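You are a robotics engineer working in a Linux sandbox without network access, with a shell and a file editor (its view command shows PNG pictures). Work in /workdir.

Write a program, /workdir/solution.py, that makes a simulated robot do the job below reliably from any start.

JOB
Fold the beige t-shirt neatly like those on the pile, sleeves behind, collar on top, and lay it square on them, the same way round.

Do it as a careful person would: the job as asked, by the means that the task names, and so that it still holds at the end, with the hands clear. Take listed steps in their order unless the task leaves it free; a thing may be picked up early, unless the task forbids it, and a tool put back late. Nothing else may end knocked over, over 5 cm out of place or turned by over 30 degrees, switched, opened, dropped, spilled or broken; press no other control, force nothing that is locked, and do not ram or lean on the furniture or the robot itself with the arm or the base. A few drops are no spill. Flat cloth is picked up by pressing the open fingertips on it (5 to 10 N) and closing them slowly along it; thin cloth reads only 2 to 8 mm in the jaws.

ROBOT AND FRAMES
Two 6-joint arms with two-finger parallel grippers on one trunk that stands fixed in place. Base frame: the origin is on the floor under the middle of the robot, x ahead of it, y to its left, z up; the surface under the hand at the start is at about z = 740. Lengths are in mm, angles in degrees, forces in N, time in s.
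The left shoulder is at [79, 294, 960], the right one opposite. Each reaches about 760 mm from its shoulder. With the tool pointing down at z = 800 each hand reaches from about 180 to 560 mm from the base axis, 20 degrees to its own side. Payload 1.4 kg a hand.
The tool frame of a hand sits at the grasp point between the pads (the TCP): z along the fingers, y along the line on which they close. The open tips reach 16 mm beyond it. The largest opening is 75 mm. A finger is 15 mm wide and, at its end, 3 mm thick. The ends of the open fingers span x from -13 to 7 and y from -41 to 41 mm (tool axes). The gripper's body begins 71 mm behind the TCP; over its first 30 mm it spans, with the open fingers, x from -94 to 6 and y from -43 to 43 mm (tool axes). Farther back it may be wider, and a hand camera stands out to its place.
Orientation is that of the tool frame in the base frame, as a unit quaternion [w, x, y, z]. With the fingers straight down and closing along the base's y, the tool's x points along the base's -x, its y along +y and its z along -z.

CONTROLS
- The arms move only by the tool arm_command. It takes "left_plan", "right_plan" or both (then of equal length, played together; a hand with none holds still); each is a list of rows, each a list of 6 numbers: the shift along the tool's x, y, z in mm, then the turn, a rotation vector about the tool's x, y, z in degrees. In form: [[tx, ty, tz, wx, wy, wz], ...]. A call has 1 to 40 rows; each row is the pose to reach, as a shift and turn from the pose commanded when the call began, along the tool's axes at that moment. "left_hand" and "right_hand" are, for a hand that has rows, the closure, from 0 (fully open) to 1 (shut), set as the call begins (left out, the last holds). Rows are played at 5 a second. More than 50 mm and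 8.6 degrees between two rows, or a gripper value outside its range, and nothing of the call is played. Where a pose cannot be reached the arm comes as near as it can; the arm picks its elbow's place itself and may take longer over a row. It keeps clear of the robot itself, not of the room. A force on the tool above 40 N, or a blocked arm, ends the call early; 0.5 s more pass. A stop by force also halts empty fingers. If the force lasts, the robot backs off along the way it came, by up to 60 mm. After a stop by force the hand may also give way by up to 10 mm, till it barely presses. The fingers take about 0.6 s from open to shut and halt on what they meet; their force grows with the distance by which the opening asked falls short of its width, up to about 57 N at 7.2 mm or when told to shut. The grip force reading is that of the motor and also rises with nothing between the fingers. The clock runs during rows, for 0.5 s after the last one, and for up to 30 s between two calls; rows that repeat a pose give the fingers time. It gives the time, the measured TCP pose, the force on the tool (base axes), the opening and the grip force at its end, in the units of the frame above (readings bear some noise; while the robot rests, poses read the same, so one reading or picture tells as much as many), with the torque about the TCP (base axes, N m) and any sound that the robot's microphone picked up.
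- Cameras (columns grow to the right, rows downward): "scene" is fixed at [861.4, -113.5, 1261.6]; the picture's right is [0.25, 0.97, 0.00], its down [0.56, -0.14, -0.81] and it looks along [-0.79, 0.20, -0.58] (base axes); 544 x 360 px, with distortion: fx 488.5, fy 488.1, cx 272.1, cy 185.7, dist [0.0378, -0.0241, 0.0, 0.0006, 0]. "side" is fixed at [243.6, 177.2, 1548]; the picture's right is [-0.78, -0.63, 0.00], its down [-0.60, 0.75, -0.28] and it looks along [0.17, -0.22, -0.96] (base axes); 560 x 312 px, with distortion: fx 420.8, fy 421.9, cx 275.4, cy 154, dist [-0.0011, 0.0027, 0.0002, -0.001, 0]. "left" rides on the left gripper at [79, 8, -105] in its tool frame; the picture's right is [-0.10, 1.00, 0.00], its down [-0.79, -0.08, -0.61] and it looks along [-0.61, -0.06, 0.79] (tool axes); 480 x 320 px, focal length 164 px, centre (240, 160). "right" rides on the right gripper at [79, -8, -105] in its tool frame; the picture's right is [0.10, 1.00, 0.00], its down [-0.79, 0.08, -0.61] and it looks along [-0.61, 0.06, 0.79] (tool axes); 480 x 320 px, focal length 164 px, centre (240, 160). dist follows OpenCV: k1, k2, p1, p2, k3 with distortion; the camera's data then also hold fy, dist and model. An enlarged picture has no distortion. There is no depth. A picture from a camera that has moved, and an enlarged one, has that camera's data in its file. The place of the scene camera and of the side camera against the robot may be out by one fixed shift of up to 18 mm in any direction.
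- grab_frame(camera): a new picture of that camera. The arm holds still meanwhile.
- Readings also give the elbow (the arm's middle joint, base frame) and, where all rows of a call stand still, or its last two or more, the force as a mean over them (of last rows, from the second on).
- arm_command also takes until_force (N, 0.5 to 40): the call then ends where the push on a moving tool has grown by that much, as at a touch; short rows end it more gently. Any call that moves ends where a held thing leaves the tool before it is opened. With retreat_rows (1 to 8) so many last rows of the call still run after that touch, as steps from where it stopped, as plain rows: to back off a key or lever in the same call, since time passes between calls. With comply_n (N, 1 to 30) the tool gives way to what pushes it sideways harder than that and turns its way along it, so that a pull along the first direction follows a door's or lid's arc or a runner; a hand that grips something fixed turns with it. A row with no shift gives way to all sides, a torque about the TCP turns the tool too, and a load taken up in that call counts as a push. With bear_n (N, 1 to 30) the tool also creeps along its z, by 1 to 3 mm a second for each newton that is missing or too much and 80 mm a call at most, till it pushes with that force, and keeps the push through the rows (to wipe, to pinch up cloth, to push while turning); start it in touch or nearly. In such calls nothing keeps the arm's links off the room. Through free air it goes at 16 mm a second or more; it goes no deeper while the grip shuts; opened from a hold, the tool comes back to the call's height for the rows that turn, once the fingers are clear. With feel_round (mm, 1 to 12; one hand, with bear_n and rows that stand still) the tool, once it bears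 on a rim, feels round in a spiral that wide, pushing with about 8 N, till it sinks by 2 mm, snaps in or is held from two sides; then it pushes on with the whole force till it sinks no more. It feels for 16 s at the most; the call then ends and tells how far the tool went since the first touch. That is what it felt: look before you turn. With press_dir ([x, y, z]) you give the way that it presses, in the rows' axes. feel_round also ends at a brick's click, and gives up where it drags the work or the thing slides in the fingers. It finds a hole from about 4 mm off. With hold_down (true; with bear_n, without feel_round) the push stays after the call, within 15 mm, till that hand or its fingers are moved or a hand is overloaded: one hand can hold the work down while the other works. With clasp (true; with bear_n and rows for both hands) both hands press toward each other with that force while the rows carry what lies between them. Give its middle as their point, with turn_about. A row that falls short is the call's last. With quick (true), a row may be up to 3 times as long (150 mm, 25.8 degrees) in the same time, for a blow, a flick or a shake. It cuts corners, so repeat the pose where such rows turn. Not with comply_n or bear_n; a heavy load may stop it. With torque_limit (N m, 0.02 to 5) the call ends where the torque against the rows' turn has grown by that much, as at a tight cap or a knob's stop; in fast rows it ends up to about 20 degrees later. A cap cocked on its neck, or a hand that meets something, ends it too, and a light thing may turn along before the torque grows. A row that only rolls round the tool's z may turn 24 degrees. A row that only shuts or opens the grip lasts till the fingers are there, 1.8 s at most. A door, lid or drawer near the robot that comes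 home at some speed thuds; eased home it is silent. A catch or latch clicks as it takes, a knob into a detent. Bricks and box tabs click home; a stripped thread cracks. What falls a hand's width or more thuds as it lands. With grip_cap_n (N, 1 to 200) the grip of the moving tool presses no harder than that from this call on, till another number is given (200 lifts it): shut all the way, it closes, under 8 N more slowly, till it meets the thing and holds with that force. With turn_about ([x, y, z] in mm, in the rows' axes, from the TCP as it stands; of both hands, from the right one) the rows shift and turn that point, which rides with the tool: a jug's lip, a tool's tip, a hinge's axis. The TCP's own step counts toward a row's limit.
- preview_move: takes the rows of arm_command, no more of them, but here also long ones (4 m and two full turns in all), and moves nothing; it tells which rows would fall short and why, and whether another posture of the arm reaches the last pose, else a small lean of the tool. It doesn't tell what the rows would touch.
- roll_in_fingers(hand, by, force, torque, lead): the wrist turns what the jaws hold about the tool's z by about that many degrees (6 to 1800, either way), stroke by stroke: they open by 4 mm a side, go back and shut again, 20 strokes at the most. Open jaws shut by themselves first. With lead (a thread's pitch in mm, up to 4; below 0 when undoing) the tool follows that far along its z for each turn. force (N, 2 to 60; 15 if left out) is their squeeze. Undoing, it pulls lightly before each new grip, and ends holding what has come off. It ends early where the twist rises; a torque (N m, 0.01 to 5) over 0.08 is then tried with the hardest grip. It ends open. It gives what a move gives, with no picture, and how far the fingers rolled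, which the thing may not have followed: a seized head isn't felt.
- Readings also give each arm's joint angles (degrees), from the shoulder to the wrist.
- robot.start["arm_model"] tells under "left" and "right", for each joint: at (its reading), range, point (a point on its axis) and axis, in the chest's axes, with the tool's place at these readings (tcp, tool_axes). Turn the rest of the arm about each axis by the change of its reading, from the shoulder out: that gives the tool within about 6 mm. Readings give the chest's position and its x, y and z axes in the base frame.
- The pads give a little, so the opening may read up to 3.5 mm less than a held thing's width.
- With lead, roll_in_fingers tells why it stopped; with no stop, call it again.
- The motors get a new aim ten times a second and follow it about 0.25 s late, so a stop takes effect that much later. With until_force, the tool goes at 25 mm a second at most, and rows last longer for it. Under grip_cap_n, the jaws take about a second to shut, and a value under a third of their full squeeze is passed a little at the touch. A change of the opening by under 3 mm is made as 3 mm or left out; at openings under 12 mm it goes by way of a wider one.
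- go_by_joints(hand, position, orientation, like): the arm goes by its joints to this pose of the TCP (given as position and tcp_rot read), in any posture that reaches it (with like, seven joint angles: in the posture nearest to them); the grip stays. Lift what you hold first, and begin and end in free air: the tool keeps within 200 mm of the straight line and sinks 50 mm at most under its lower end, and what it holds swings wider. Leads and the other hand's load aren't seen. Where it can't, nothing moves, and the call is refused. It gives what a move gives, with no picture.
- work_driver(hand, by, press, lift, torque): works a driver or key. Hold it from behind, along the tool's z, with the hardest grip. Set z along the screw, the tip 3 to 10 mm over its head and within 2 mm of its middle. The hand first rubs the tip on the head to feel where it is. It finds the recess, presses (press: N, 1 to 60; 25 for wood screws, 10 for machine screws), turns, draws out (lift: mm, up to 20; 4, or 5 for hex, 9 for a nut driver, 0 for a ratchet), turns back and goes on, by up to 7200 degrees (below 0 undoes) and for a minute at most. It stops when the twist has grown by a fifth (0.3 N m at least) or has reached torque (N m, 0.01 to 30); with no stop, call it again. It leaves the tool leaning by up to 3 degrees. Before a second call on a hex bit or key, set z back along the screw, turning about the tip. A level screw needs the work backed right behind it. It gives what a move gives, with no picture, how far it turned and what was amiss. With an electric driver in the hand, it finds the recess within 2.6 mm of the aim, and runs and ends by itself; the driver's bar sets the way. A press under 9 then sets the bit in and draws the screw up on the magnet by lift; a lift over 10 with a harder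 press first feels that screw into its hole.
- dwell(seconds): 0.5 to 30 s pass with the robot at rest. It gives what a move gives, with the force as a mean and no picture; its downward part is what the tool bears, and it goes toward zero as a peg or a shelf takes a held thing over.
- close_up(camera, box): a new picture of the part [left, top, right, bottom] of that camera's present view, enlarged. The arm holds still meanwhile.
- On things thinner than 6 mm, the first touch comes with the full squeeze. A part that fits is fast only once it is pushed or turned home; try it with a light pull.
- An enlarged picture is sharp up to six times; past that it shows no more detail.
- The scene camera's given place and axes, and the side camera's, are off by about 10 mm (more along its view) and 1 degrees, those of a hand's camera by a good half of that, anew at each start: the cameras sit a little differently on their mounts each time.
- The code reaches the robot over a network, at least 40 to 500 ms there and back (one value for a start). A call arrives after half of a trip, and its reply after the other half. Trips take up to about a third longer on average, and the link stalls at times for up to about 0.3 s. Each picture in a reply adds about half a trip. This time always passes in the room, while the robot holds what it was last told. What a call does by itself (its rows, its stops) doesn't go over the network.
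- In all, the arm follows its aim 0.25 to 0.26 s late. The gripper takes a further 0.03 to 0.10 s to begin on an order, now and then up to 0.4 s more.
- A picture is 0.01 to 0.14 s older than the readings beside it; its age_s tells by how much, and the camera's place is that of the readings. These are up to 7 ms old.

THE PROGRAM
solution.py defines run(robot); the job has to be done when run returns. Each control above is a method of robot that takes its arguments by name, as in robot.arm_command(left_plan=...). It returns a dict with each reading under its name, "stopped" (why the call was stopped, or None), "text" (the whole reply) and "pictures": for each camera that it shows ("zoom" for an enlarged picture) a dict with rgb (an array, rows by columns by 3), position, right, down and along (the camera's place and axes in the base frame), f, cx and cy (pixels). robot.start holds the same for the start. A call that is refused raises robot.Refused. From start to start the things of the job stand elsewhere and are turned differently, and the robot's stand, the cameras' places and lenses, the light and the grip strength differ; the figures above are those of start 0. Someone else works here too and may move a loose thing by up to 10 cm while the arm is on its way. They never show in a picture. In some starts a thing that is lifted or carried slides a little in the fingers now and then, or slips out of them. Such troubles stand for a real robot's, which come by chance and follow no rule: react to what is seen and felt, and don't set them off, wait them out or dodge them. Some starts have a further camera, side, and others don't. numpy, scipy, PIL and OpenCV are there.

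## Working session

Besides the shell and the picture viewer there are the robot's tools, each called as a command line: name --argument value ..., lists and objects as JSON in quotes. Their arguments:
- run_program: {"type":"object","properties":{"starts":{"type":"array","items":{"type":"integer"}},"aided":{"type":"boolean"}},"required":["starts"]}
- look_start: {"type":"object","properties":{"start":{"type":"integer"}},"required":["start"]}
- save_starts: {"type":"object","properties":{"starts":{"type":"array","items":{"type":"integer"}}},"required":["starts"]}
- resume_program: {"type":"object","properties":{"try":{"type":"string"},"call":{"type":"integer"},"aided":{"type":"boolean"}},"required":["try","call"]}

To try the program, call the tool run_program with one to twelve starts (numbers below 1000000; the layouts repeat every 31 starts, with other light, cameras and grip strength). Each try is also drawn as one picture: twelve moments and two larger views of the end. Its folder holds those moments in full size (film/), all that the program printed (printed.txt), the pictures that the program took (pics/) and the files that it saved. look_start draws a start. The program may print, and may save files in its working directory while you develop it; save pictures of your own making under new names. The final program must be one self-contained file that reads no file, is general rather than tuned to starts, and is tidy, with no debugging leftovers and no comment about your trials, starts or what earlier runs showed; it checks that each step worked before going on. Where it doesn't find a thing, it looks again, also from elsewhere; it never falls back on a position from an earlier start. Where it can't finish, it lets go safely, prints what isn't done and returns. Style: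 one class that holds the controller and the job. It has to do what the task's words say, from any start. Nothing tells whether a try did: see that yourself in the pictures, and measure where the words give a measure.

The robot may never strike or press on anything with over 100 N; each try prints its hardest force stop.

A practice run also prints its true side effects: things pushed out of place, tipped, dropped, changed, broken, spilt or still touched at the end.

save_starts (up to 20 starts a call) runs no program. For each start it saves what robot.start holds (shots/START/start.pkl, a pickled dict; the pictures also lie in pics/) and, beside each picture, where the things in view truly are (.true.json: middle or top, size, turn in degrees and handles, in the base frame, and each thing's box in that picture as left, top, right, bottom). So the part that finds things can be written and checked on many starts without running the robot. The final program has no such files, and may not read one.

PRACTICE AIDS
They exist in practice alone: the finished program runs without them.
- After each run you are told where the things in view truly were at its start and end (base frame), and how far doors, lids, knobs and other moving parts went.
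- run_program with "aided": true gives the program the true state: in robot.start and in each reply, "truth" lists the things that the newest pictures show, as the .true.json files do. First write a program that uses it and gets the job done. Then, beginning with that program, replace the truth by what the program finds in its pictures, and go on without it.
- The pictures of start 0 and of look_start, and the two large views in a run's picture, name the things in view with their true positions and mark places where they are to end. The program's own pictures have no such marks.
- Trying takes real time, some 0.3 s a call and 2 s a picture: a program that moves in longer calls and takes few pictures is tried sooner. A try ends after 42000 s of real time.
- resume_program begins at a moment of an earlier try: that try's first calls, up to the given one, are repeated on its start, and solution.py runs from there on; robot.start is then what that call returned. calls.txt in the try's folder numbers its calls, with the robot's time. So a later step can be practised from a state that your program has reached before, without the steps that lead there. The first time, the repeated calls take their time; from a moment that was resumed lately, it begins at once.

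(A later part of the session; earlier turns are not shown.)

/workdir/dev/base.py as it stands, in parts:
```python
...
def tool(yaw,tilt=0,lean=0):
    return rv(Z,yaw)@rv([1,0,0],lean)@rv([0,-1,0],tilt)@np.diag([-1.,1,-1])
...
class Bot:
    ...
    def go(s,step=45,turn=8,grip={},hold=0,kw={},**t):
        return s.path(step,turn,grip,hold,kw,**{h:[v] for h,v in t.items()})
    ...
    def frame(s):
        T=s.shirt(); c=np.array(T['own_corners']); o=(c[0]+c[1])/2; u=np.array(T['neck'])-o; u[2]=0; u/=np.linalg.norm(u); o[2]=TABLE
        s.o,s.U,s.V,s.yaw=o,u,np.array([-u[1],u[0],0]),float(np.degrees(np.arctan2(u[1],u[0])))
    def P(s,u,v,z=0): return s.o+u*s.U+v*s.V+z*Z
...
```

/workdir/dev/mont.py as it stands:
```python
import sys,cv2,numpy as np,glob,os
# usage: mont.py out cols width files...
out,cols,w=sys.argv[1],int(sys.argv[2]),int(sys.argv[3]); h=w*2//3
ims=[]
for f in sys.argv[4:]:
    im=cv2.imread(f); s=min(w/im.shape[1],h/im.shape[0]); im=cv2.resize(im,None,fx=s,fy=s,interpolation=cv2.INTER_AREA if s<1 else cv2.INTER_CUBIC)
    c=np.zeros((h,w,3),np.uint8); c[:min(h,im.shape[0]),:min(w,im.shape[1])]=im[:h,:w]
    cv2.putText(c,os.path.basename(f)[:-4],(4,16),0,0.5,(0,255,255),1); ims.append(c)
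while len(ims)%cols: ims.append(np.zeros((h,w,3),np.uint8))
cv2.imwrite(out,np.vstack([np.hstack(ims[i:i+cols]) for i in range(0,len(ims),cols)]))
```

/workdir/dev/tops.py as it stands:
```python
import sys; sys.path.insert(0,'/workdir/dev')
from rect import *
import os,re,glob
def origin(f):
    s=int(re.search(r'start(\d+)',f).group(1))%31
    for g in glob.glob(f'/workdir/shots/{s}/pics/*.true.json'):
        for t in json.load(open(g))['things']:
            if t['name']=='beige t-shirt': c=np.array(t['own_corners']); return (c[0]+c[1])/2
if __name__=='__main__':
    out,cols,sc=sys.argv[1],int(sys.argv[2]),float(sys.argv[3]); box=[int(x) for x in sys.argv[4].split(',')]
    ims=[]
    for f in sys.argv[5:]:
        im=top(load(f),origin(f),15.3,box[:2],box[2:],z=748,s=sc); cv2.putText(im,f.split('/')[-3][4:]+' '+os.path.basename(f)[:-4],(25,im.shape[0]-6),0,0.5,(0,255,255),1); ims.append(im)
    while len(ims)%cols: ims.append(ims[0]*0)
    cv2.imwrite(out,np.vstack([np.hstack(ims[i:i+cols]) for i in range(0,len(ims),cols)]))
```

run_program --starts '[0,24,12,4,8,9]' --aided true

```text
start 0: the program ran to its end; ended at 86 s after 61 calls; force stops 0; side effects: none; picture: runs/007_start0/film.png
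truly, at the start (base frame, mm): beige t-shirt middle [494.0, 53.0, 742.0], its own corners (two of the hem, then the upper outer ends) [[315.0, -168.0, 742.0], [227.0, 153.0, 742.0], [538.0, 327.0, 743.0], [671.0, -160.0, 743.0]], the middle of its top edge [690.0, 107.0, 742.0], 100% lying open; side handle middle [444.0, 470.0, 762.0], turned -75.0 degrees; water pan middle [230.0, 458.0, 772.0], turned -75.0 degrees; lid knob middle [343.0, 499.0, 757.0], turned -75.0 degrees; handle rest middle [438.0, 494.0, 750.0], turned -75.0 degrees; side handle middle [431.0, 518.0, 762.0], turned -75.0 degrees; folded beige t-shirt middle [522.0, -326.0, 771.0], turned -80.0 degrees; folded beige t-shirt middle [523.0, -318.0, 750.0], turned -83.0 degrees
truly, at the end (base frame, mm): beige t-shirt middle [447.0, -28.0, 753.0], its own corners (two of the hem, then the upper outer ends) [[561.0, -13.0, 769.0], [398.0, -186.0, 753.0], [512.0, -36.0, 754.0], [453.0, 45.0, 758.0]], the middle of its top edge [547.0, 54.0, 742.0], 32% lying open; water pan middle [230.0, 458.0, 772.0], turned -75.0 degrees; lid knob middle [343.0, 499.0, 757.0], turned -75.0 degrees; side handle middle [444.0, 470.0, 762.0], turned -75.0 degrees; handle rest middle [438.0, 494.0, 750.0], turned -75.0 degrees; fire door middle [148.0, 594.0, 784.0], turned -75.0 degrees; folded beige t-shirt middle [522.0, -326.0, 771.0], turned -80.0 degrees; folded beige t-shirt middle [523.0, -318.0, 750.0], turned -83.0 degrees; parts stand middle [123.0, 678.0, 763.0], turned -75.0 degrees

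start 24: the program ran to its end; ended at 84 s after 61 calls; force stops 1, the hardest at 56 N; side effects: none; picture: runs/007_start24/film.png
truly, at the start (base frame, mm): beige t-shirt middle [494.0, 53.0, 742.0], its own corners (two of the hem, then the upper outer ends) [[315.0, -168.0, 742.0], [227.0, 153.0, 742.0], [538.0, 327.0, 743.0], [671.0, -160.0, 743.0]], the middle of its top edge [690.0, 107.0, 742.0], 100% lying open; side handle middle [444.0, 470.0, 762.0], turned -75.0 degrees; water pan middle [230.0, 458.0, 772.0], turned -75.0 degrees; lid knob middle [343.0, 499.0, 757.0], turned -75.0 degrees; folded beige t-shirt middle [509.0, -355.0, 771.0], turned -81.0 degrees; folded beige t-shirt middle [510.0, -347.0, 750.0], turned -84.0 degrees; handle rest middle [438.0, 494.0, 750.0], turned -75.0 degrees; side handle middle [431.0, 518.0, 762.0], turned -75.0 degrees
truly, at the end (base frame, mm): beige t-shirt middle [454.0, -27.0, 755.0], its own corners (two of the hem, then the upper outer ends) [[580.0, 3.0, 769.0], [473.0, -116.0, 763.0], [519.0, -57.0, 755.0], [464.0, 46.0, 758.0]], the middle of its top edge [552.0, 41.0, 742.0], 27% lying open; water pan middle [230.0, 458.0, 772.0], turned -75.0 degrees; lid knob middle [343.0, 499.0, 757.0], turned -75.0 degrees; handle rest middle [438.0, 494.0, 750.0], turned -75.0 degrees; smoker lid middle [349.0, 646.0, 775.0], turned -75.0 degrees; folded beige t-shirt middle [507.0, -355.0, 771.0], turned -81.0 degrees; folded beige t-shirt middle [509.0, -347.0, 750.0], turned -84.0 degrees

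start 12: the program ran to its end; ended at 77 s after 61 calls; force stops 0; side effects: none; picture: runs/007_start12/film.png
truly, at the start (base frame, mm): beige t-shirt middle [494.0, 53.0, 742.0], its own corners (two of the hem, then the upper outer ends) [[315.0, -168.0, 742.0], [227.0, 153.0, 742.0], [538.0, 327.0, 743.0], [671.0, -160.0, 743.0]], the middle of its top edge [690.0, 107.0, 742.0], 100% lying open; side handle middle [444.0, 470.0, 762.0], turned -75.0 degrees; water pan middle [230.0, 458.0, 772.0], turned -75.0 degrees; lid knob middle [343.0, 499.0, 757.0], turned -75.0 degrees; handle rest middle [438.0, 494.0, 750.0], turned -75.0 degrees; folded beige t-shirt middle [506.0, -359.0, 771.0], turned -71.0 degrees; side handle middle [431.0, 518.0, 762.0], turned -75.0 degrees; folded beige t-shirt middle [505.0, -349.0, 750.0], turned -74.0 degrees
truly, at the end (base frame, mm): beige t-shirt middle [460.0, -36.0, 754.0], its own corners (two of the hem, then the upper outer ends) [[512.0, -9.0, 795.0], [441.0, -164.0, 760.0], [528.0, -47.0, 753.0], [469.0, 34.0, 760.0]], the middle of its top edge [560.0, 41.0, 742.0], 32% lying open; water pan middle [230.0, 458.0, 772.0], turned -75.0 degrees; lid knob middle [343.0, 499.0, 757.0], turned -75.0 degrees; side handle middle [444.0, 470.0, 762.0], turned -75.0 degrees; handle rest middle [438.0, 494.0, 750.0], turned -75.0 degrees; fire door middle [148.0, 594.0, 784.0], turned -75.0 degrees; smoker lid middle [349.0, 646.0, 775.0], turned -75.0 degrees; folded beige t-shirt middle [506.0, -359.0, 771.0], turned -71.0 degrees; folded beige t-shirt middle [505.0, -349.0, 750.0], turned -74.0 degrees; parts stand middle [123.0, 678.0, 763.0], turned -75.0 degrees

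start 4: the program ran to its end; ended at 90 s after 61 calls; force stops 0; side effects: none; picture: runs/007_start4/film.png
truly, at the start (base frame, mm): beige t-shirt middle [459.0, -53.0, 742.0], its own corners (two of the hem, then the upper outer ends) [[279.0, -274.0, 742.0], [191.0, 47.0, 742.0], [503.0, 221.0, 743.0], [636.0, -266.0, 743.0]], the middle of its top edge [654.0, 1.0, 742.0], 100% lying open; side handle middle [409.0, 364.0, 762.0], turned -75.0 degrees; water pan middle [194.0, 352.0, 772.0], turned -75.0 degrees; lid knob middle [307.0, 393.0, 757.0], turned -75.0 degrees; handle rest middle [402.0, 388.0, 750.0], turned -75.0 degrees; side handle middle [396.0, 412.0, 762.0], turned -75.0 degrees
truly, at the end (base frame, mm): beige t-shirt middle [374.0, -55.0, 756.0], its own corners (two of the hem, then the upper outer ends) [[417.0, -65.0, 786.0], [365.0, 74.0, 742.0], [397.0, -119.0, 754.0], [373.0, -18.0, 758.0]], the middle of its top edge [461.0, -17.0, 742.0], 24% lying open; lid knob middle [307.0, 393.0, 757.0], turned -75.0 degrees; side handle middle [396.0, 412.0, 762.0], turned -75.0 degrees; side handle middle [409.0, 364.0, 762.0], turned -75.0 degrees; water pan middle [194.0, 352.0, 772.0], turned -75.0 degrees; handle rest middle [402.0, 388.0, 750.0], turned -75.0 degrees; smoker lid middle [314.0, 540.0, 775.0], turned -75.0 degrees; leaflet middle [606.0, 605.0, 873.0], turned -75.0 degrees; fire bowl middle [238.0, 753.0, 790.0], turned -75.0 degrees; folded beige t-shirt middle [508.0, -497.0, 771.0], turned -93.0 degrees; folded beige t-shirt middle [516.0, -493.0, 750.0], turned -96.0 degrees

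start 8: the program ran to its end; ended at 91 s after 61 calls; force stops 0; side effects: none; picture: runs/007_start8/film.png
truly, at the start (base frame, mm): beige t-shirt middle [459.0, 18.0, 742.0], its own corners (two of the hem, then the upper outer ends) [[279.0, -204.0, 742.0], [191.0, 118.0, 742.0], [503.0, 292.0, 743.0], [636.0, -195.0, 743.0]], the middle of its top edge [654.0, 72.0, 742.0], 100% lying open; side handle middle [409.0, 435.0, 762.0], turned -75.0 degrees; water pan middle [194.0, 423.0, 772.0], turned -75.0 degrees; lid knob middle [307.0, 464.0, 757.0], turned -75.0 degrees; handle rest middle [402.0, 459.0, 750.0], turned -75.0 degrees; side handle middle [396.0, 483.0, 762.0], turned -75.0 degrees; folded beige t-shirt middle [471.0, -392.0, 771.0], turned -81.0 degrees
truly, at the end (base frame, mm): beige t-shirt middle [388.0, -47.0, 754.0], its own corners (two of the hem, then the upper outer ends) [[501.0, -26.0, 772.0], [302.0, -163.0, 752.0], [441.0, -87.0, 760.0], [389.0, 38.0, 756.0]], the middle of its top edge [506.0, 13.0, 742.0], 29% lying open; lid knob middle [307.0, 464.0, 757.0], turned -75.0 degrees; side handle middle [409.0, 435.0, 762.0], turned -75.0 degrees; water pan middle [194.0, 423.0, 772.0], turned -75.0 degrees; side handle middle [396.0, 483.0, 762.0], turned -75.0 degrees; handle rest middle [402.0, 459.0, 750.0], turned -75.0 degrees; smoker lid middle [314.0, 611.0, 775.0], turned -75.0 degrees; fire door middle [112.0, 558.0, 784.0], turned -75.0 degrees; folded beige t-shirt middle [471.0, -392.0, 771.0], turned -81.0 degrees; folded beige t-shirt middle [471.0, -384.0, 750.0], turned -84.0 degrees; parts stand middle [88.0, 642.0, 763.0], turned -75.0 degrees; leaflet middle [606.0, 675.0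, 873.0], turned -75.0 degrees

start 9: the program ran to its end; ended at 100 s after 57 calls; force stops 1, the hardest at 40 N; side effects: none; picture: runs/007_start9/film.png
truly, at the start (base frame, mm): beige t-shirt middle [459.0, 18.0, 742.0], its own corners (two of the hem, then the upper outer ends) [[279.0, -204.0, 742.0], [191.0, 118.0, 742.0], [503.0, 292.0, 743.0], [636.0, -195.0, 743.0]], the middle of its top edge [654.0, 72.0, 742.0], 100% lying open; side handle middle [409.0, 435.0, 762.0], turned -75.0 degrees; lid knob middle [307.0, 464.0, 757.0], turned -75.0 degrees; water pan middle [194.0, 423.0, 772.0], turned -75.0 degrees; handle rest middle [402.0, 459.0, 750.0], turned -75.0 degrees; side handle middle [396.0, 483.0, 762.0], turned -75.0 degrees; folded beige t-shirt middle [471.0, -390.0, 771.0], turned -86.0 degrees; folded beige t-shirt middle [473.0, -384.0, 750.0], turned -89.0 degrees; smoker lid middle [314.0, 611.0, 775.0], turned -75.0 degrees
truly, at the end (base frame, mm): beige t-shirt middle [411.0, -12.0, 751.0], its own corners (two of the hem, then the upper outer ends) [[388.0, 53.0, 775.0], [513.0, 74.0, 758.0], [446.0, -51.0, 752.0], [496.0, -212.0, 742.0]], the middle of its top edge [498.0, 54.0, 742.0], 38% lying open; lid knob middle [307.0, 464.0, 757.0], turned -75.0 degrees; side handle middle [409.0, 435.0, 762.0], turned -75.0 degrees; water pan middle [194.0, 423.0, 772.0], turned -75.0 degrees; side handle middle [396.0, 483.0, 762.0], turned -75.0 degrees; handle rest middle [402.0, 459.0, 750.0], turned -75.0 degrees; smoker lid middle [314.0, 611.0, 775.0], turned -75.0 degrees; folded beige t-shirt middle [454.0, -391.0, 771.0], turned -84.0 degrees; folded beige t-shirt middle [469.0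, -384.0, 750.0], turned -88.0 degrees; parts stand middle [88.0, 642.0, 763.0], turned -75.0 degrees; leaflet middle [606.0, 675.0, 873.0], turned -75.0 degrees
```

```bash
cd /workdir; ls runs/007_start0 runs/007_start0/pics/*.png | xargs -n1 basename | tr '\n' ' '; cat runs/007_start0/log.txt; grep -h -E '^start|\.\.|RESYNC|NO FIT|no reach|shut|TRUTH (done|half)' runs/007_start{24,12,4,8,9}/log.txt | cut -c1-230
```

```text
000_left.png 000_right.png 000_scene.png 000_side.png 010_side.png 019_side.png 023_right.png 024_left.png 027_right.png 028_left.png 030_right.png 031_left.png 032_side.png 035_right.png 036_left.png 037_side.png 041_side.png 045_right.png 047_right.png 050_right.png 051_scene.png 052_side.png 055_right.png 056_scene.png 057_side.png 059_right.png 060_scene.png 061_side.png 063_right.png 064_scene.png 065_side.png 070_right.png 071_scene.png 073_side.png 007_start0: calls.txt film film.png log.txt pics printed.txt solution.py start 0
press  #3 t=6 r p=[ 661.9 -156.3  745.1] dp=[ 7.4  0.7 21.1] Fz=3.8 w=36.0
shut   #4 t=8 r p=[ 665.3 -155.2  745.2] dp=[10.8  1.8 21.2] Fz=3.5 w=1.8
end    #5 t=11 r p=[596.7 126.9 761.4] dp=[ 1.  -4.1  6.4] Fz=1.2 w=1.8
TRUTH done hemR,hemL,cuffL,cuffR [[11, -73, 7], [9, 155, 2], [353, 236, 1], [352, 52, 17]] neck [439, -17, 2] top 24.0
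press  #10 t=20 l p=[540.6 303.8 740.4] dp=[ 4.3  2.5 16.4] Fz=5.3 w=36.0
shut   #11 t=21 l p=[541.  297.6 740.5] dp=[ 4.6 -3.7 16.5] Fz=5.6 w=2.2
end    #12 t=25 l p=[633.9  24.5 765.9] dp=[ 1.8  0.5 10.9] Fz=1.2 w=2.2
TRUTH done hemR,hemL,cuffL,cuffR [[14, -72, 7], [22, 34, 5], [361, -51, 30], [355, 34, 18]] neck [439, -6, 2] top 30.0
press  #17 t=34 r p=[324.2 -65.1 744.1] dp=[ 8.2  2.  20.1] Fz=13.7 w=45.4
press  #17 t=34 l p=[291.7  57.8 745.1] dp=[ 2.5  2.  21.1] Fz=22.5 w=45.7
shut   #20 t=41 r p=[337.7 -56.3 745. ] dp=[21.7 10.9 21. ] Fz=11.5 w=6.8
shut   #20 t=41 l p=[294.8  56.2 745. ] dp=[ 5.5  0.5 21. ] Fz=20.2 w=0.0
up     #23 t=44 r p=[293.5 -80.7 963.7] dp=[ 2.9 -1.4 -6.3] Fz=-3.3 w=5.4
up     #23 t=44 l p=[254.9  53.  962. ] dp=[ 0.2  1.  -8. ] Fz=-1.6 w=0.0
TRUTH up hemR,hemL,cuffL,cuffR [[2, -74, 228], [-70, -62, 117], [215, -89, 30], [195, 0, 18]] neck [285, -30, 2] top 249.0
laid   #27 t=48 r p=[549.3 -30.4 772.4] dp=[-3.3  1.4  8.4] Fz=1.2 w=4.0
laid   #27 t=48 l p=[514.3 100.  769.2] dp=[-2.5  0.7  5.2] Fz=0.8 w=0.0
TRUTH laid hemR,hemL,cuffL,cuffR [[261, -93, 37], [86, -194, 26], [235, -96, 13], [202, -1, 18]] neck [292, -22, 2] top 58.0
TRUTH half hemR,hemL,cuffL,cuffR [[286, -92, 29], [85, -195, 25], [231, -96, 14], [202, -1, 18]] neck [292, -22, 2] top 55.0
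fold at 26.84686446257018
press  #35 t=59 r p=[321.4 -14.  746.2] dp=[ 4.4  2.9 26.2] Fz=10.9 w=63.7
shut   #37 t=61 r p=[338.9  -5.6 745.7] dp=[21.9 11.2 25.7] Fz=8.8 w=0.0
hang   #39 t=64 r p=[373.6  -0.5 991.3] dp=[ 0.4  2.3 -3.7] Fz=2.2 w=0.0
TRUTH hang hemR,hemL,cuffL,cuffR [[278, -82, 29], [75, -206, 13], [225, -91, 14], [189, 3, 18]] neck [282, -13, 2] top 50.0
spun   #43 t=70 r p=[ 438.5 -168.9 1015.8] dp=[ 0.   1.6 -4.2] Fz=1.8 w=0.0
TRUTH spun hemR,hemL,cuffL,cuffR [[278, -82, 29], [75, -206, 13], [225, -91, 14], [189, 3, 18]] neck [282, -13, 2] top 50.0
TRUTH over hemR,hemL,cuffL,cuffR [[278, -82, 29], [75, -206, 13], [225, -91, 14], [189, 3, 18]] neck [282, -13, 2] top 50.0
put    #51 t=77 r p=[ 430.5 -340.8  799. ] dp=[-0.9  1.2 -5. ] Fz=-1.9 w=0.0
TRUTH put hemR,hemL,cuffL,cuffR [[278, -82, 29], [75, -206, 13], [225, -91, 14], [189, 3, 18]] neck [282, -13, 2] top 50.0
TRUTH final hemR,hemL,cuffL,cuffR [[278, -82, 29], [75, -206, 13], [225, -91, 14], [189, 3, 18]] neck [282, -13, 2] top 50.0
start 24
shut   #4 t=7 r p=[ 662.7 -156.3  747.3] dp=[ 9.8  0.5 23.3] Fz=4.1 w=1.6
TRUTH done hemR,hemL,cuffL,cuffR [[13, -62, 7], [8, 154, 2], [350, 239, 2], [357, 50, 17]] neck [438, -13, 2] top 23.0
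shut   #11 t=21 l p=[537.3 301.9 741.5] dp=[ 4.   0.8 17.5] Fz=5.3 w=2.0
TRUTH done hemR,hemL,cuffL,cuffR [[17, -61, 7], [20, 34, 6], [365, -71, 25], [360, 42, 17]] neck [439, 3, 2] top 30.0
shut   #20 t=40 r p=[335.4 -47.5 745.4] dp=[18.5  8.7 21.4] Fz=11.7 w=7.2
shut   #20 t=40 l p=[289.   63.3 744.6] dp=[ 4.1 -0.8 20.6] Fz=19.3 w=0.0
TRUTH half hemR,hemL,cuffL,cuffR [[297, -78, 32], [168, -158, 24], [227, -113, 14], [201, 2, 18]] neck [284, -27, 2] top 64.0
   .. 37 stopped in row 1 (right hand): the force on the tool passed its limit at 56 N (the readings are from after the stop); the commanded pose is now the measured one ['stops so far: 1, the hardest at 56 N', 'stopped in row 1 (
RESYNC 37
shut   #37 t=59 r p=[340.  -12.2 757.4] dp=[0. 0. 0.] Fz=0.3 w=36.3
   .. 39 None ['stops so far: 1, the hardest at 56 N']
   .. 43 None ['stops so far: 1, the hardest at 56 N']
   .. 47 None ['stops so far: 1, the hardest at 56 N']
   .. 51 None ['stops so far: 1, the hardest at 56 N']
   .. 55 None ['stops so far: 1, the hardest at 56 N']
   .. 56 None ['stops so far: 1, the hardest at 56 N']
   .. 57 None ['stops so far: 1, the hardest at 56 N']
   .. 60 None ['stops so far: 1, the hardest at 56 N']
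start 12
shut   #4 t=7 r p=[ 663.2 -152.8  748. ] dp=[11.1  2.3 24. ] Fz=4.9 w=1.9
TRUTH done hemR,hemL,cuffL,cuffR [[15, -80, 6], [8, 156, 2], [353, 237, 2], [350, 40, 24]] neck [438, -17, 2] top 26.0
shut   #11 t=21 l p=[541.4 302.1 744.4] dp=[ 6.2 -2.8 20.4] Fz=6.3 w=2.2
TRUTH done hemR,hemL,cuffL,cuffR [[20, -78, 6], [29, 45, 16], [366, -62, 19], [354, 35, 21]] neck [438, -1, 2] top 29.0
shut   #20 t=35 r p=[336.3 -75.4 743.2] dp=[-0.2  5.4 19.2] Fz=9.2 w=2.2
shut   #20 t=35 l p=[302.5  71.7 741.7] dp=[  3.1 -15.   17.7] Fz=10.1 w=0.0
TRUTH half hemR,hemL,cuffL,cuffR [[233, -65, 55], [123, -196, 20], [237, -106, 13], [202, -12, 20]] neck [292, -29, 2] top 56.0
shut   #37 t=53 r p=[293.1 -26.6 742.5] dp=[-25.3  -6.   15.9] Fz=20.8 w=0.0
start 4
shut   #4 t=7 r p=[ 626.9 -261.9  749.6] dp=[ 7.8  0.8 25.6] Fz=7.1 w=1.5
TRUTH done hemR,hemL,cuffL,cuffR [[12, -68, 7], [9, 158, 2], [352, 236, 2], [356, 25, 23]] neck [437, -17, 2] top 24.0
shut   #11 t=22 l p=[505.6 195.3 743.4] dp=[ 6.5 -0.  19.4] Fz=3.9 w=2.0
TRUTH done hemR,hemL,cuffL,cuffR [[18, -63, 7], [71, 140, 2], [359, -79, 23], [358, 22, 22]] neck [439, -3, 2] top 32.0
shut   #20 t=41 r p=[ 297.7 -182.6  740.9] dp=[-0.7  7.2 16.9] Fz=15.2 w=2.0
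shut   #20 t=41 l p=[307.8 -24.1 747.4] dp=[  7.8 -17.8  23.4] Fz=9.1 w=3.5
TRUTH half hemR,hemL,cuffL,cuffR [[188, -1, 46], [175, 147, 2], [155, -48, 14], [158, 56, 18]] neck [243, 34, 2] top 60.0
   .. 35 None ["right hand out of reach, approached as far as the arm can: row 1 (row 1: the arm would meet the robot's body; short by 12.0 mm and 0.0 degrees)"]
RESYNC 35
shut   #37 t=60 r p=[239.  -78.9 790.1] dp=[ 0.9  1.4 -0.1] Fz=1.0 w=0.0
start 8
shut   #4 t=8 r p=[ 624.5 -187.5  740.2] dp=[ 9.8  3.8 16.2] Fz=4.4 w=2.0
TRUTH done hemR,hemL,cuffL,cuffR [[10, -59, 7], [8, 160, 2], [351, 241, 2], [342, 74, 15]] neck [436, -13, 2] top 27.0
shut   #11 t=22 l p=[500.1 267.8 740.6] dp=[ 4.8 -3.8 16.6] Fz=6.6 w=2.3
TRUTH done hemR,hemL,cuffL,cuffR [[14, -56, 7], [67, 140, 3], [358, -66, 28], [342, 65, 17]] neck [438, 1, 2] top 29.0
shut   #20 t=39 r p=[306.9 -87.  740. ] dp=[27.4  9.3 16. ] Fz=7.7 w=11.7
shut   #20 t=39 l p=[295.   27.2 745.2] dp=[  2.4 -13.1  21.2] Fz=15.3 w=12.1
TRUTH half hemR,hemL,cuffL,cuffR [[261, -54, 32], [33, -133, 12], [187, -97, 20], [170, 37, 16]] neck [276, -18, 2] top 52.0
   .. 34 stopped in row 14 (right hand): the arm was blocked (arm near the robot's body); the commanded pose is now the measured one ['stops so far: 1', "stopped in row 14 (right hand): the arm was blocked (arm near the robot's bo
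RESYNC 34
   .. 35 None ["right hand out of reach, approached as far as the arm can: row 3 (row 3: the arm would meet the robot's body; short by 3.0 mm and 0.0 degrees)", 'stops so far: 1']
RESYNC 35
   .. 37 None ['stops so far: 1']
shut   #37 t=61 r p=[258.2 -81.2 775.7] dp=[-0.5 -0.9 -0.7] Fz=0.7 w=0.0
   .. 39 None ['stops so far: 1']
   .. 43 None ['stops so far: 1']
   .. 47 None ['stops so far: 1']
   .. 51 None ['stops so far: 1']
   .. 55 None ['stops so far: 1']
   .. 56 None ['stops so far: 1']
   .. 57 None ['stops so far: 1']
   .. 60 None ['stops so far: 1']
start 9
shut   #4 t=8 r p=[ 625.8 -184.9  755.1] dp=[ 8.2  4.  31.1] Fz=8.7 w=0.0
TRUTH done hemR,hemL,cuffL,cuffR [[1, -170, 2], [5, 162, 2], [348, 244, 2], [348, -260, 2]] neck [434, -8, 2] top 7.0
shut   #11 t=23 l p=[498.5 269.4 741. ] dp=[ 5.5 -1.3 17. ] Fz=5.6 w=2.2
TRUTH done hemR,hemL,cuffL,cuffR [[8, -168, 2], [11, 29, 7], [353, -75, 14], [356, -246, 2]] neck [436, 9, 2] top 30.0
shut   #19 t=44 r p=[256.1 -24.6 738.9] dp=[ 1.6  2.9 14.9] Fz=8.5 w=6.1
TRUTH half hemR,hemL,cuffL,cuffR [[173, 52, 36], [299, 39, 18], [201, -64, 12], [207, -232, 2]] neck [279, 24, 2] top 48.0
   .. 31 stopped in row 5 (right hand): the force on the tool passed its limit at 40 N (the readings are from after the stop); the commanded pose is now the measured one ["right hand out of reach, approached as far as the arm can:
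RESYNC 31
   .. 33 None ['stops so far: 1, the hardest at 40 N']
shut   #33 t=67 r p=[292.8   1.1 761.6] dp=[-0.2  0.1 -0. ] Fz=1.3 w=0.0
   .. 35 None ['stops so far: 1, the hardest at 40 N']
   .. 39 None ['stops so far: 1, the hardest at 40 N']
   .. 43 None ['stops so far: 1, the hardest at 40 N']
   .. 47 None ['stops so far: 1, the hardest at 40 N']
   .. 51 None ['stops so far: 1, the hardest at 40 N']
   .. 52 None ['stops so far: 1, the hardest at 40 N']
   .. 53 None ['stops so far: 1, the hardest at 40 N']
   .. 56 None ['stops so far: 1, the hardest at 40 N']
```

```bash
cd /workdir; F=""; for s in 0 24 12 4 8 9; do F="$F runs/007_start$s/pics/019_side.png"; done; ls $F; python3 dev/tops.py dev/a.png 6 0.9 -50,470,-170,190 $F; P=runs/007_start0/pics; Q=runs/007_start24/pics; python3 dev/mont.py dev/b.png 4 440 $P/023_right.png $P/024_left.png $P/027_right.png $P/028_left.png $P/030_right.png $P/032_side.png $P/045_right.png $P/047_right.png $(ls $Q/04[4-8]_right.png) runs/007_start24/film/08*.png runs/007_start24/film/07*.png
```

```text
runs/007_start0/pics/019_side.png
runs/007_start12/pics/019_side.png
runs/007_start24/pics/019_side.pngls: cannot access 'runs/007_start4/pics/019_side.png': No such file or directory
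ls: cannot access 'runs/007_start8/pics/019_side.png': No such file or directory
ls: cannot access 'runs/007_start9/pics/019_side.png': No such file or directory
Traceback (most recent call last):
  File "/workdir/dev/tops.py", line 13, in <module>
    im=top(load(f),origin(f),15.3,box[:2],box[2:],z=748,s=sc); cv2.putText(im,f.split('/')[-3][4:]+' '+os.path.basename(f)[:-4],(25,im.shape[0]-6),0,0.5,(0,255,255),1); ims.append(im)
           ~~~~^^^
  File "/workdir/dev/rect.py", line 3, in load
    c=json.load(open(f[:-4]+'.json')); c={k:(np.array(v) if isinstance(v,list) else v) for k,v in c.items()}; c['rgb']=cv2.imread(f)[:,:,::-1].copy(); return c
                ~~~~^^^^^^^^^^^^^^^^
FileNotFoundError: [Errno 2] No such file or directory: 'runs/007_start4/pics/019_side.json'
```

View /workdir/dev/a.png

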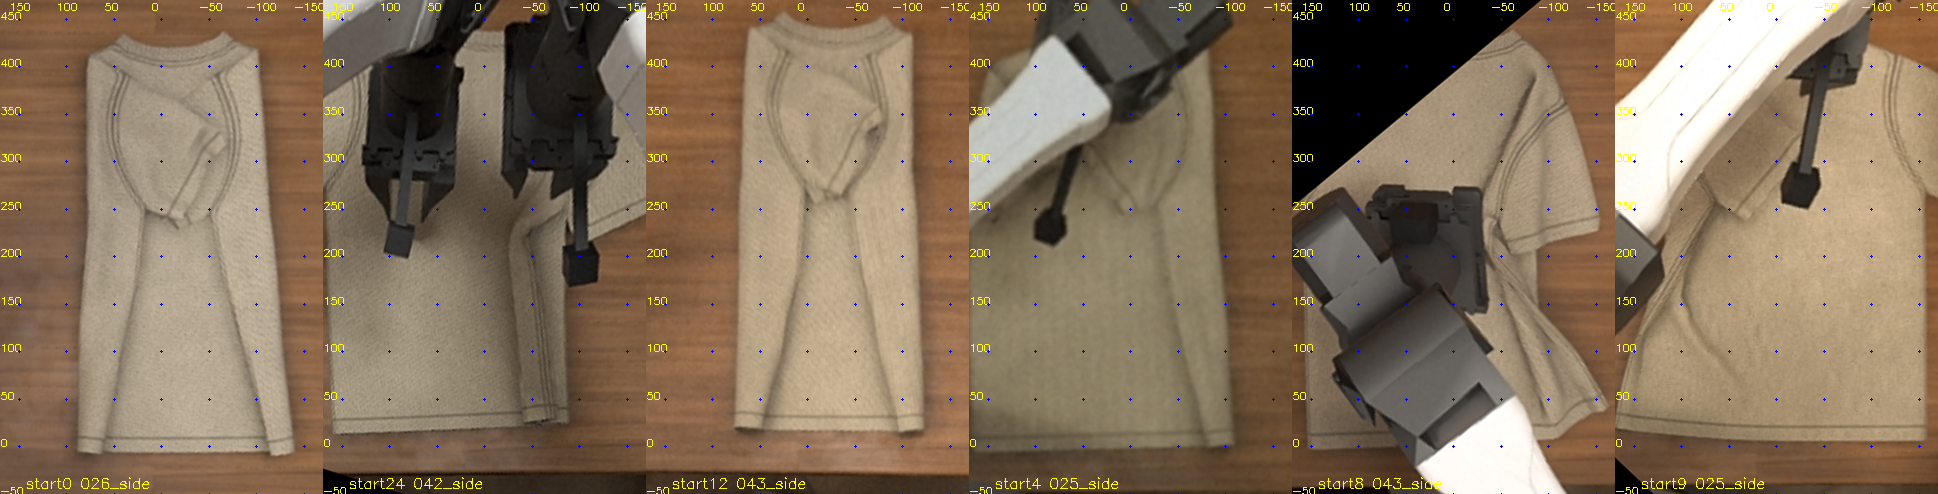

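View /workdir/dev/b.png

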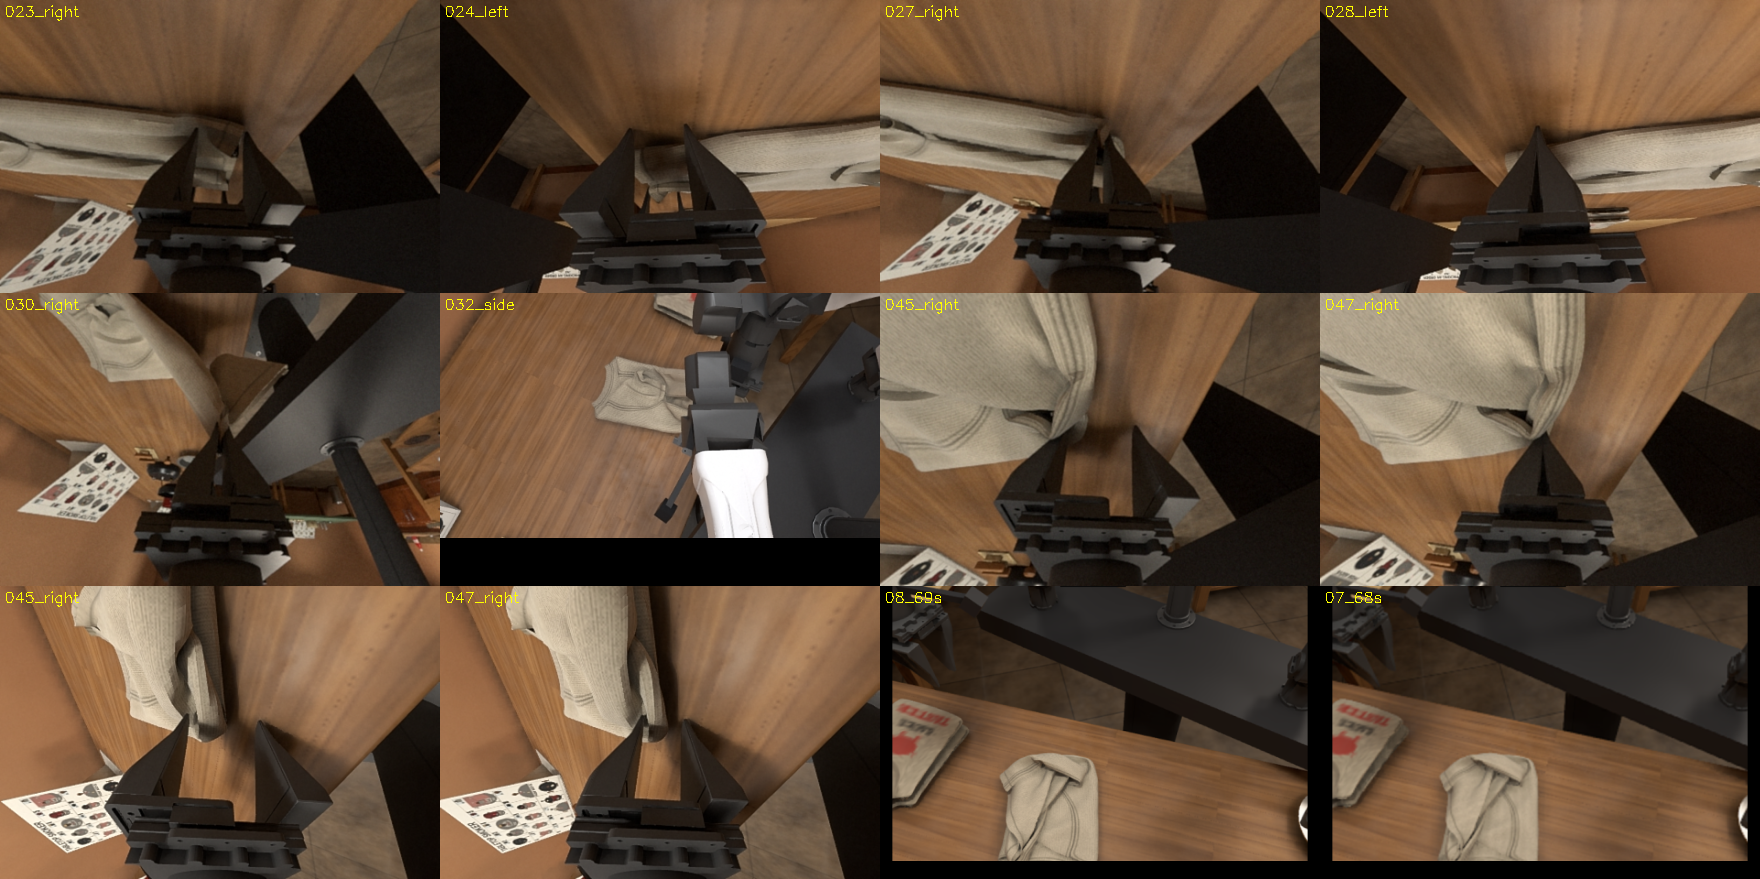

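```bash
cd /workdir; cat > dev/e5.py <<'E'
def run(robot):
    b=Bot(robot); b.frame(); P=b.P; D=[]
    b.go(left=([250,480,950],tool(30)),right=([250,-480,950],tool(-30)))
    def snap(h):
        pic=b.pic(h); D.append(dict(h=h,pic=pic,read={k:v for k,v in b.last.items() if k not in('pictures','truth')},cmd=b.cmd[h]))
    for h,s in (('right',-1),('left',1)):
        for u,v,z,yaw,tilt in [(60,120,240,0,0),(150,60,250,-20,0),(250,120,200,-50,10),(330,240,120,-60,0),(330,240,120,0,0),(330,240,60,0,20),(300,0,180,0,20),(330,-40,100,-20,40),
                        (100,0,200,30,0),(40,80,220,-90,0),(20,80,100,-90,0),(20,150,100,0,0),(150,200,240,-70,0),(150,200,240,-70,-15),(100,-50,200,0,0),(100,100,280,-10,0)]:
            b.go(**{h:(P(u,s*v,z),tool(b.yaw+s*yaw,tilt))}); snap(h)
        b.go(**{h:([250,s*480,950],tool(s*30))})
    pickle.dump((robot.start,D),open('cal.pkl','wb'))
E
cat dev/base.py dev/sig.py dev/e5.py > solution.py
```

```text
(no output)
```

run_program --starts '[9,4,12,16]' --aided true

```text
start 9: the program ran to its end; ended at 89 s after 67 calls; force stops 0; side effects: none; picture: runs/008_start9/film.png
truly, at the start (base frame, mm): beige t-shirt middle [459.0, 18.0, 742.0], its own corners (two of the hem, then the upper outer ends) [[279.0, -204.0, 742.0], [191.0, 118.0, 742.0], [503.0, 292.0, 743.0], [636.0, -195.0, 743.0]], the middle of its top edge [654.0, 72.0, 742.0], 100% lying open; side handle middle [409.0, 435.0, 762.0], turned -75.0 degrees; lid knob middle [307.0, 464.0, 757.0], turned -75.0 degrees; water pan middle [194.0, 423.0, 772.0], turned -75.0 degrees; handle rest middle [402.0, 459.0, 750.0], turned -75.0 degrees; side handle middle [396.0, 483.0, 762.0], turned -75.0 degrees; folded beige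 t-shirt middle [471.0, -390.0, 771.0], turned -86.0 degrees; folded beige t-shirt middle [473.0, -384.0, 750.0], turned -89.0 degrees; smoker lid middle [314.0, 611.0, 775.0], turned -75.0 degrees
truly, at the end (base frame, mm): beige t-shirt middle [459.0, 18.0, 742.0], its own corners (two of the hem, then the upper outer ends) [[279.0, -204.0, 742.0], [191.0, 118.0, 742.0], [503.0, 292.0, 743.0], [636.0, -195.0, 743.0]], the middle of its top edge [654.0, 72.0, 742.0], 100% lying open; lid knob middle [307.0, 464.0, 757.0], turned -75.0 degrees; water pan middle [194.0, 423.0, 772.0], turned -75.0 degrees; smoker lid middle [314.0, 611.0, 775.0], turned -75.0 degrees; side handle middle [396.0, 483.0, 762.0], turned -75.0 degrees; side handle middle [409.0, 435.0, 762.0], turned -75.0 degrees; handle rest middle [402.0, 459.0, 750.0], turned -75.0 degrees; folded beige t-shirt middle [471.0, -390.0, 771.0], turned -86.0 degrees; folded beige t-shirt middle [473.0, -384.0, 750.0], turned -89.0 degrees; parts stand middle [88.0, 642.0, 763.0], turned -75.0 degrees; leaflet middle [606.0, 675.0, 873.0], turned -75.0 degrees

start 4: the program ran to its end; ended at 76 s after 67 calls; force stops 0; side effects: none; picture: runs/008_start4/film.png
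truly, at the start (base frame, mm): beige t-shirt middle [459.0, -53.0, 742.0], its own corners (two of the hem, then the upper outer ends) [[279.0, -274.0, 742.0], [191.0, 47.0, 742.0], [503.0, 221.0, 743.0], [636.0, -266.0, 743.0]], the middle of its top edge [654.0, 1.0, 742.0], 100% lying open; side handle middle [409.0, 364.0, 762.0], turned -75.0 degrees; water pan middle [194.0, 352.0, 772.0], turned -75.0 degrees; lid knob middle [307.0, 393.0, 757.0], turned -75.0 degrees; handle rest middle [402.0, 388.0, 750.0], turned -75.0 degrees; side handle middle [396.0, 412.0, 762.0], turned -75.0 degrees
truly, at the end (base frame, mm): beige t-shirt middle [459.0, -53.0, 742.0], its own corners (two of the hem, then the upper outer ends) [[279.0, -274.0, 742.0], [191.0, 47.0, 742.0], [503.0, 221.0, 743.0], [636.0, -266.0, 743.0]], the middle of its top edge [654.0, 1.0, 742.0], 100% lying open; smoker lid middle [314.0, 540.0, 775.0], turned -75.0 degrees; fire door middle [112.0, 488.0, 784.0], turned -75.0 degrees; lid knob middle [307.0, 393.0, 757.0], turned -75.0 degrees; water pan middle [194.0, 352.0, 772.0], turned -75.0 degrees; side handle middle [396.0, 412.0, 762.0], turned -75.0 degrees; side handle middle [409.0, 364.0, 762.0], turned -75.0 degrees; handle rest middle [402.0, 388.0, 750.0], turned -75.0 degrees; parts stand middle [88.0, 572.0, 763.0], turned -75.0 degrees; fire bowl middle [238.0, 753.0, 790.0], turned -75.0 degrees; folded beige t-shirt middle [515.0, -498.0, 771.0], turned -94.0 degrees; folded beige t-shirt middle [518.0, -493.0, 750.0], turned -96.0 degrees; leaflet middle [606.0, 605.0, 873.0], turned -75.0 degrees

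start 12: the program ran to its end; ended at 69 s after 67 calls; force stops 0; side effects: none; picture: runs/008_start12/film.png
truly, at the start (base frame, mm): beige t-shirt middle [494.0, 53.0, 742.0], its own corners (two of the hem, then the upper outer ends) [[315.0, -168.0, 742.0], [227.0, 153.0, 742.0], [538.0, 327.0, 743.0], [671.0, -160.0, 743.0]], the middle of its top edge [690.0, 107.0, 742.0], 100% lying open; side handle middle [444.0, 470.0, 762.0], turned -75.0 degrees; water pan middle [230.0, 458.0, 772.0], turned -75.0 degrees; lid knob middle [343.0, 499.0, 757.0], turned -75.0 degrees; handle rest middle [438.0, 494.0, 750.0], turned -75.0 degrees; folded beige t-shirt middle [506.0, -359.0, 771.0], turned -71.0 degrees; side handle middle [431.0, 518.0, 762.0], turned -75.0 degrees; folded beige t-shirt middle [505.0, -349.0, 750.0], turned -74.0 degrees
truly, at the end (base frame, mm): beige t-shirt middle [494.0, 53.0, 742.0], its own corners (two of the hem, then the upper outer ends) [[315.0, -168.0, 742.0], [227.0, 153.0, 742.0], [538.0, 327.0, 743.0], [671.0, -160.0, 743.0]], the middle of its top edge [690.0, 107.0, 742.0], 100% lying open; water pan middle [230.0, 458.0, 772.0], turned -75.0 degrees; lid knob middle [343.0, 499.0, 757.0], turned -75.0 degrees; side handle middle [431.0, 518.0, 762.0], turned -75.0 degrees; side handle middle [444.0, 470.0, 762.0], turned -75.0 degrees; smoker lid middle [349.0, 646.0, 775.0], turned -75.0 degrees; handle rest middle [438.0, 494.0, 750.0], turned -75.0 degrees; folded beige t-shirt middle [506.0, -359.0, 771.0], turned -71.0 degrees; folded beige t-shirt middle [505.0, -349.0, 750.0], turned -74.0 degrees

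start 16: the program ran to its end; ended at 70 s after 67 calls; force stops 0; side effects: none; picture: runs/008_start16/film.png
truly, at the start (base frame, mm): beige t-shirt middle [530.0, 89.0, 742.0], its own corners (two of the hem, then the upper outer ends) [[350.0, -133.0, 742.0], [262.0, 188.0, 742.0], [574.0, 363.0, 743.0], [707.0, -124.0, 743.0]], the middle of its top edge [725.0, 142.0, 742.0], 100% lying open; folded beige t-shirt middle [551.0, -345.0, 771.0], turned -85.0 degrees; water pan middle [265.0, 493.0, 772.0], turned -75.0 degrees; folded beige t-shirt middle [552.0, -338.0, 750.0], turned -87.0 degrees; lid knob middle [378.0, 535.0, 757.0], turned -75.0 degrees; side handle middle [480.0, 505.0, 762.0], turned -75.0 degrees
truly, at the end (base frame, mm): beige t-shirt middle [530.0, 89.0, 742.0], its own corners (two of the hem, then the upper outer ends) [[350.0, -133.0, 742.0], [262.0, 188.0, 742.0], [574.0, 363.0, 743.0], [707.0, -124.0, 743.0]], the middle of its top edge [725.0, 142.0, 742.0], 100% lying open; water pan middle [265.0, 493.0, 772.0], turned -75.0 degrees; fire door middle [183.0, 629.0, 784.0], turned -75.0 degrees; lid knob middle [378.0, 535.0, 757.0], turned -75.0 degrees; side handle middle [466.0, 554.0, 762.0], turned -75.0 degrees; side handle middle [480.0, 505.0, 762.0], turned -75.0 degrees; smoker lid middle [385.0, 682.0, 775.0], turned -75.0 degrees; handle rest middle [473.0, 530.0, 750.0], turned -75.0 degrees; parts stand middle [158.0, 713.0, 763.0], turned -75.0 degrees; folded beige t-shirt middle [551.0, -345.0, 771.0], turned -85.0 degrees; folded beige t-shirt middle [552.0, -338.0, 750.0], turned -87.0 degrees
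```

```bash
cd /workdir; cat runs/008_start*/log.txt | cut -c1-200; python3 dev/mont.py dev/a.png 6 300 $(ls runs/008_start9/pics/*_right.png | tail -16 | head -12) $(ls runs/008_start16/pics/*_left.png | tail -16| head -6)
```

```text
(no output)
```

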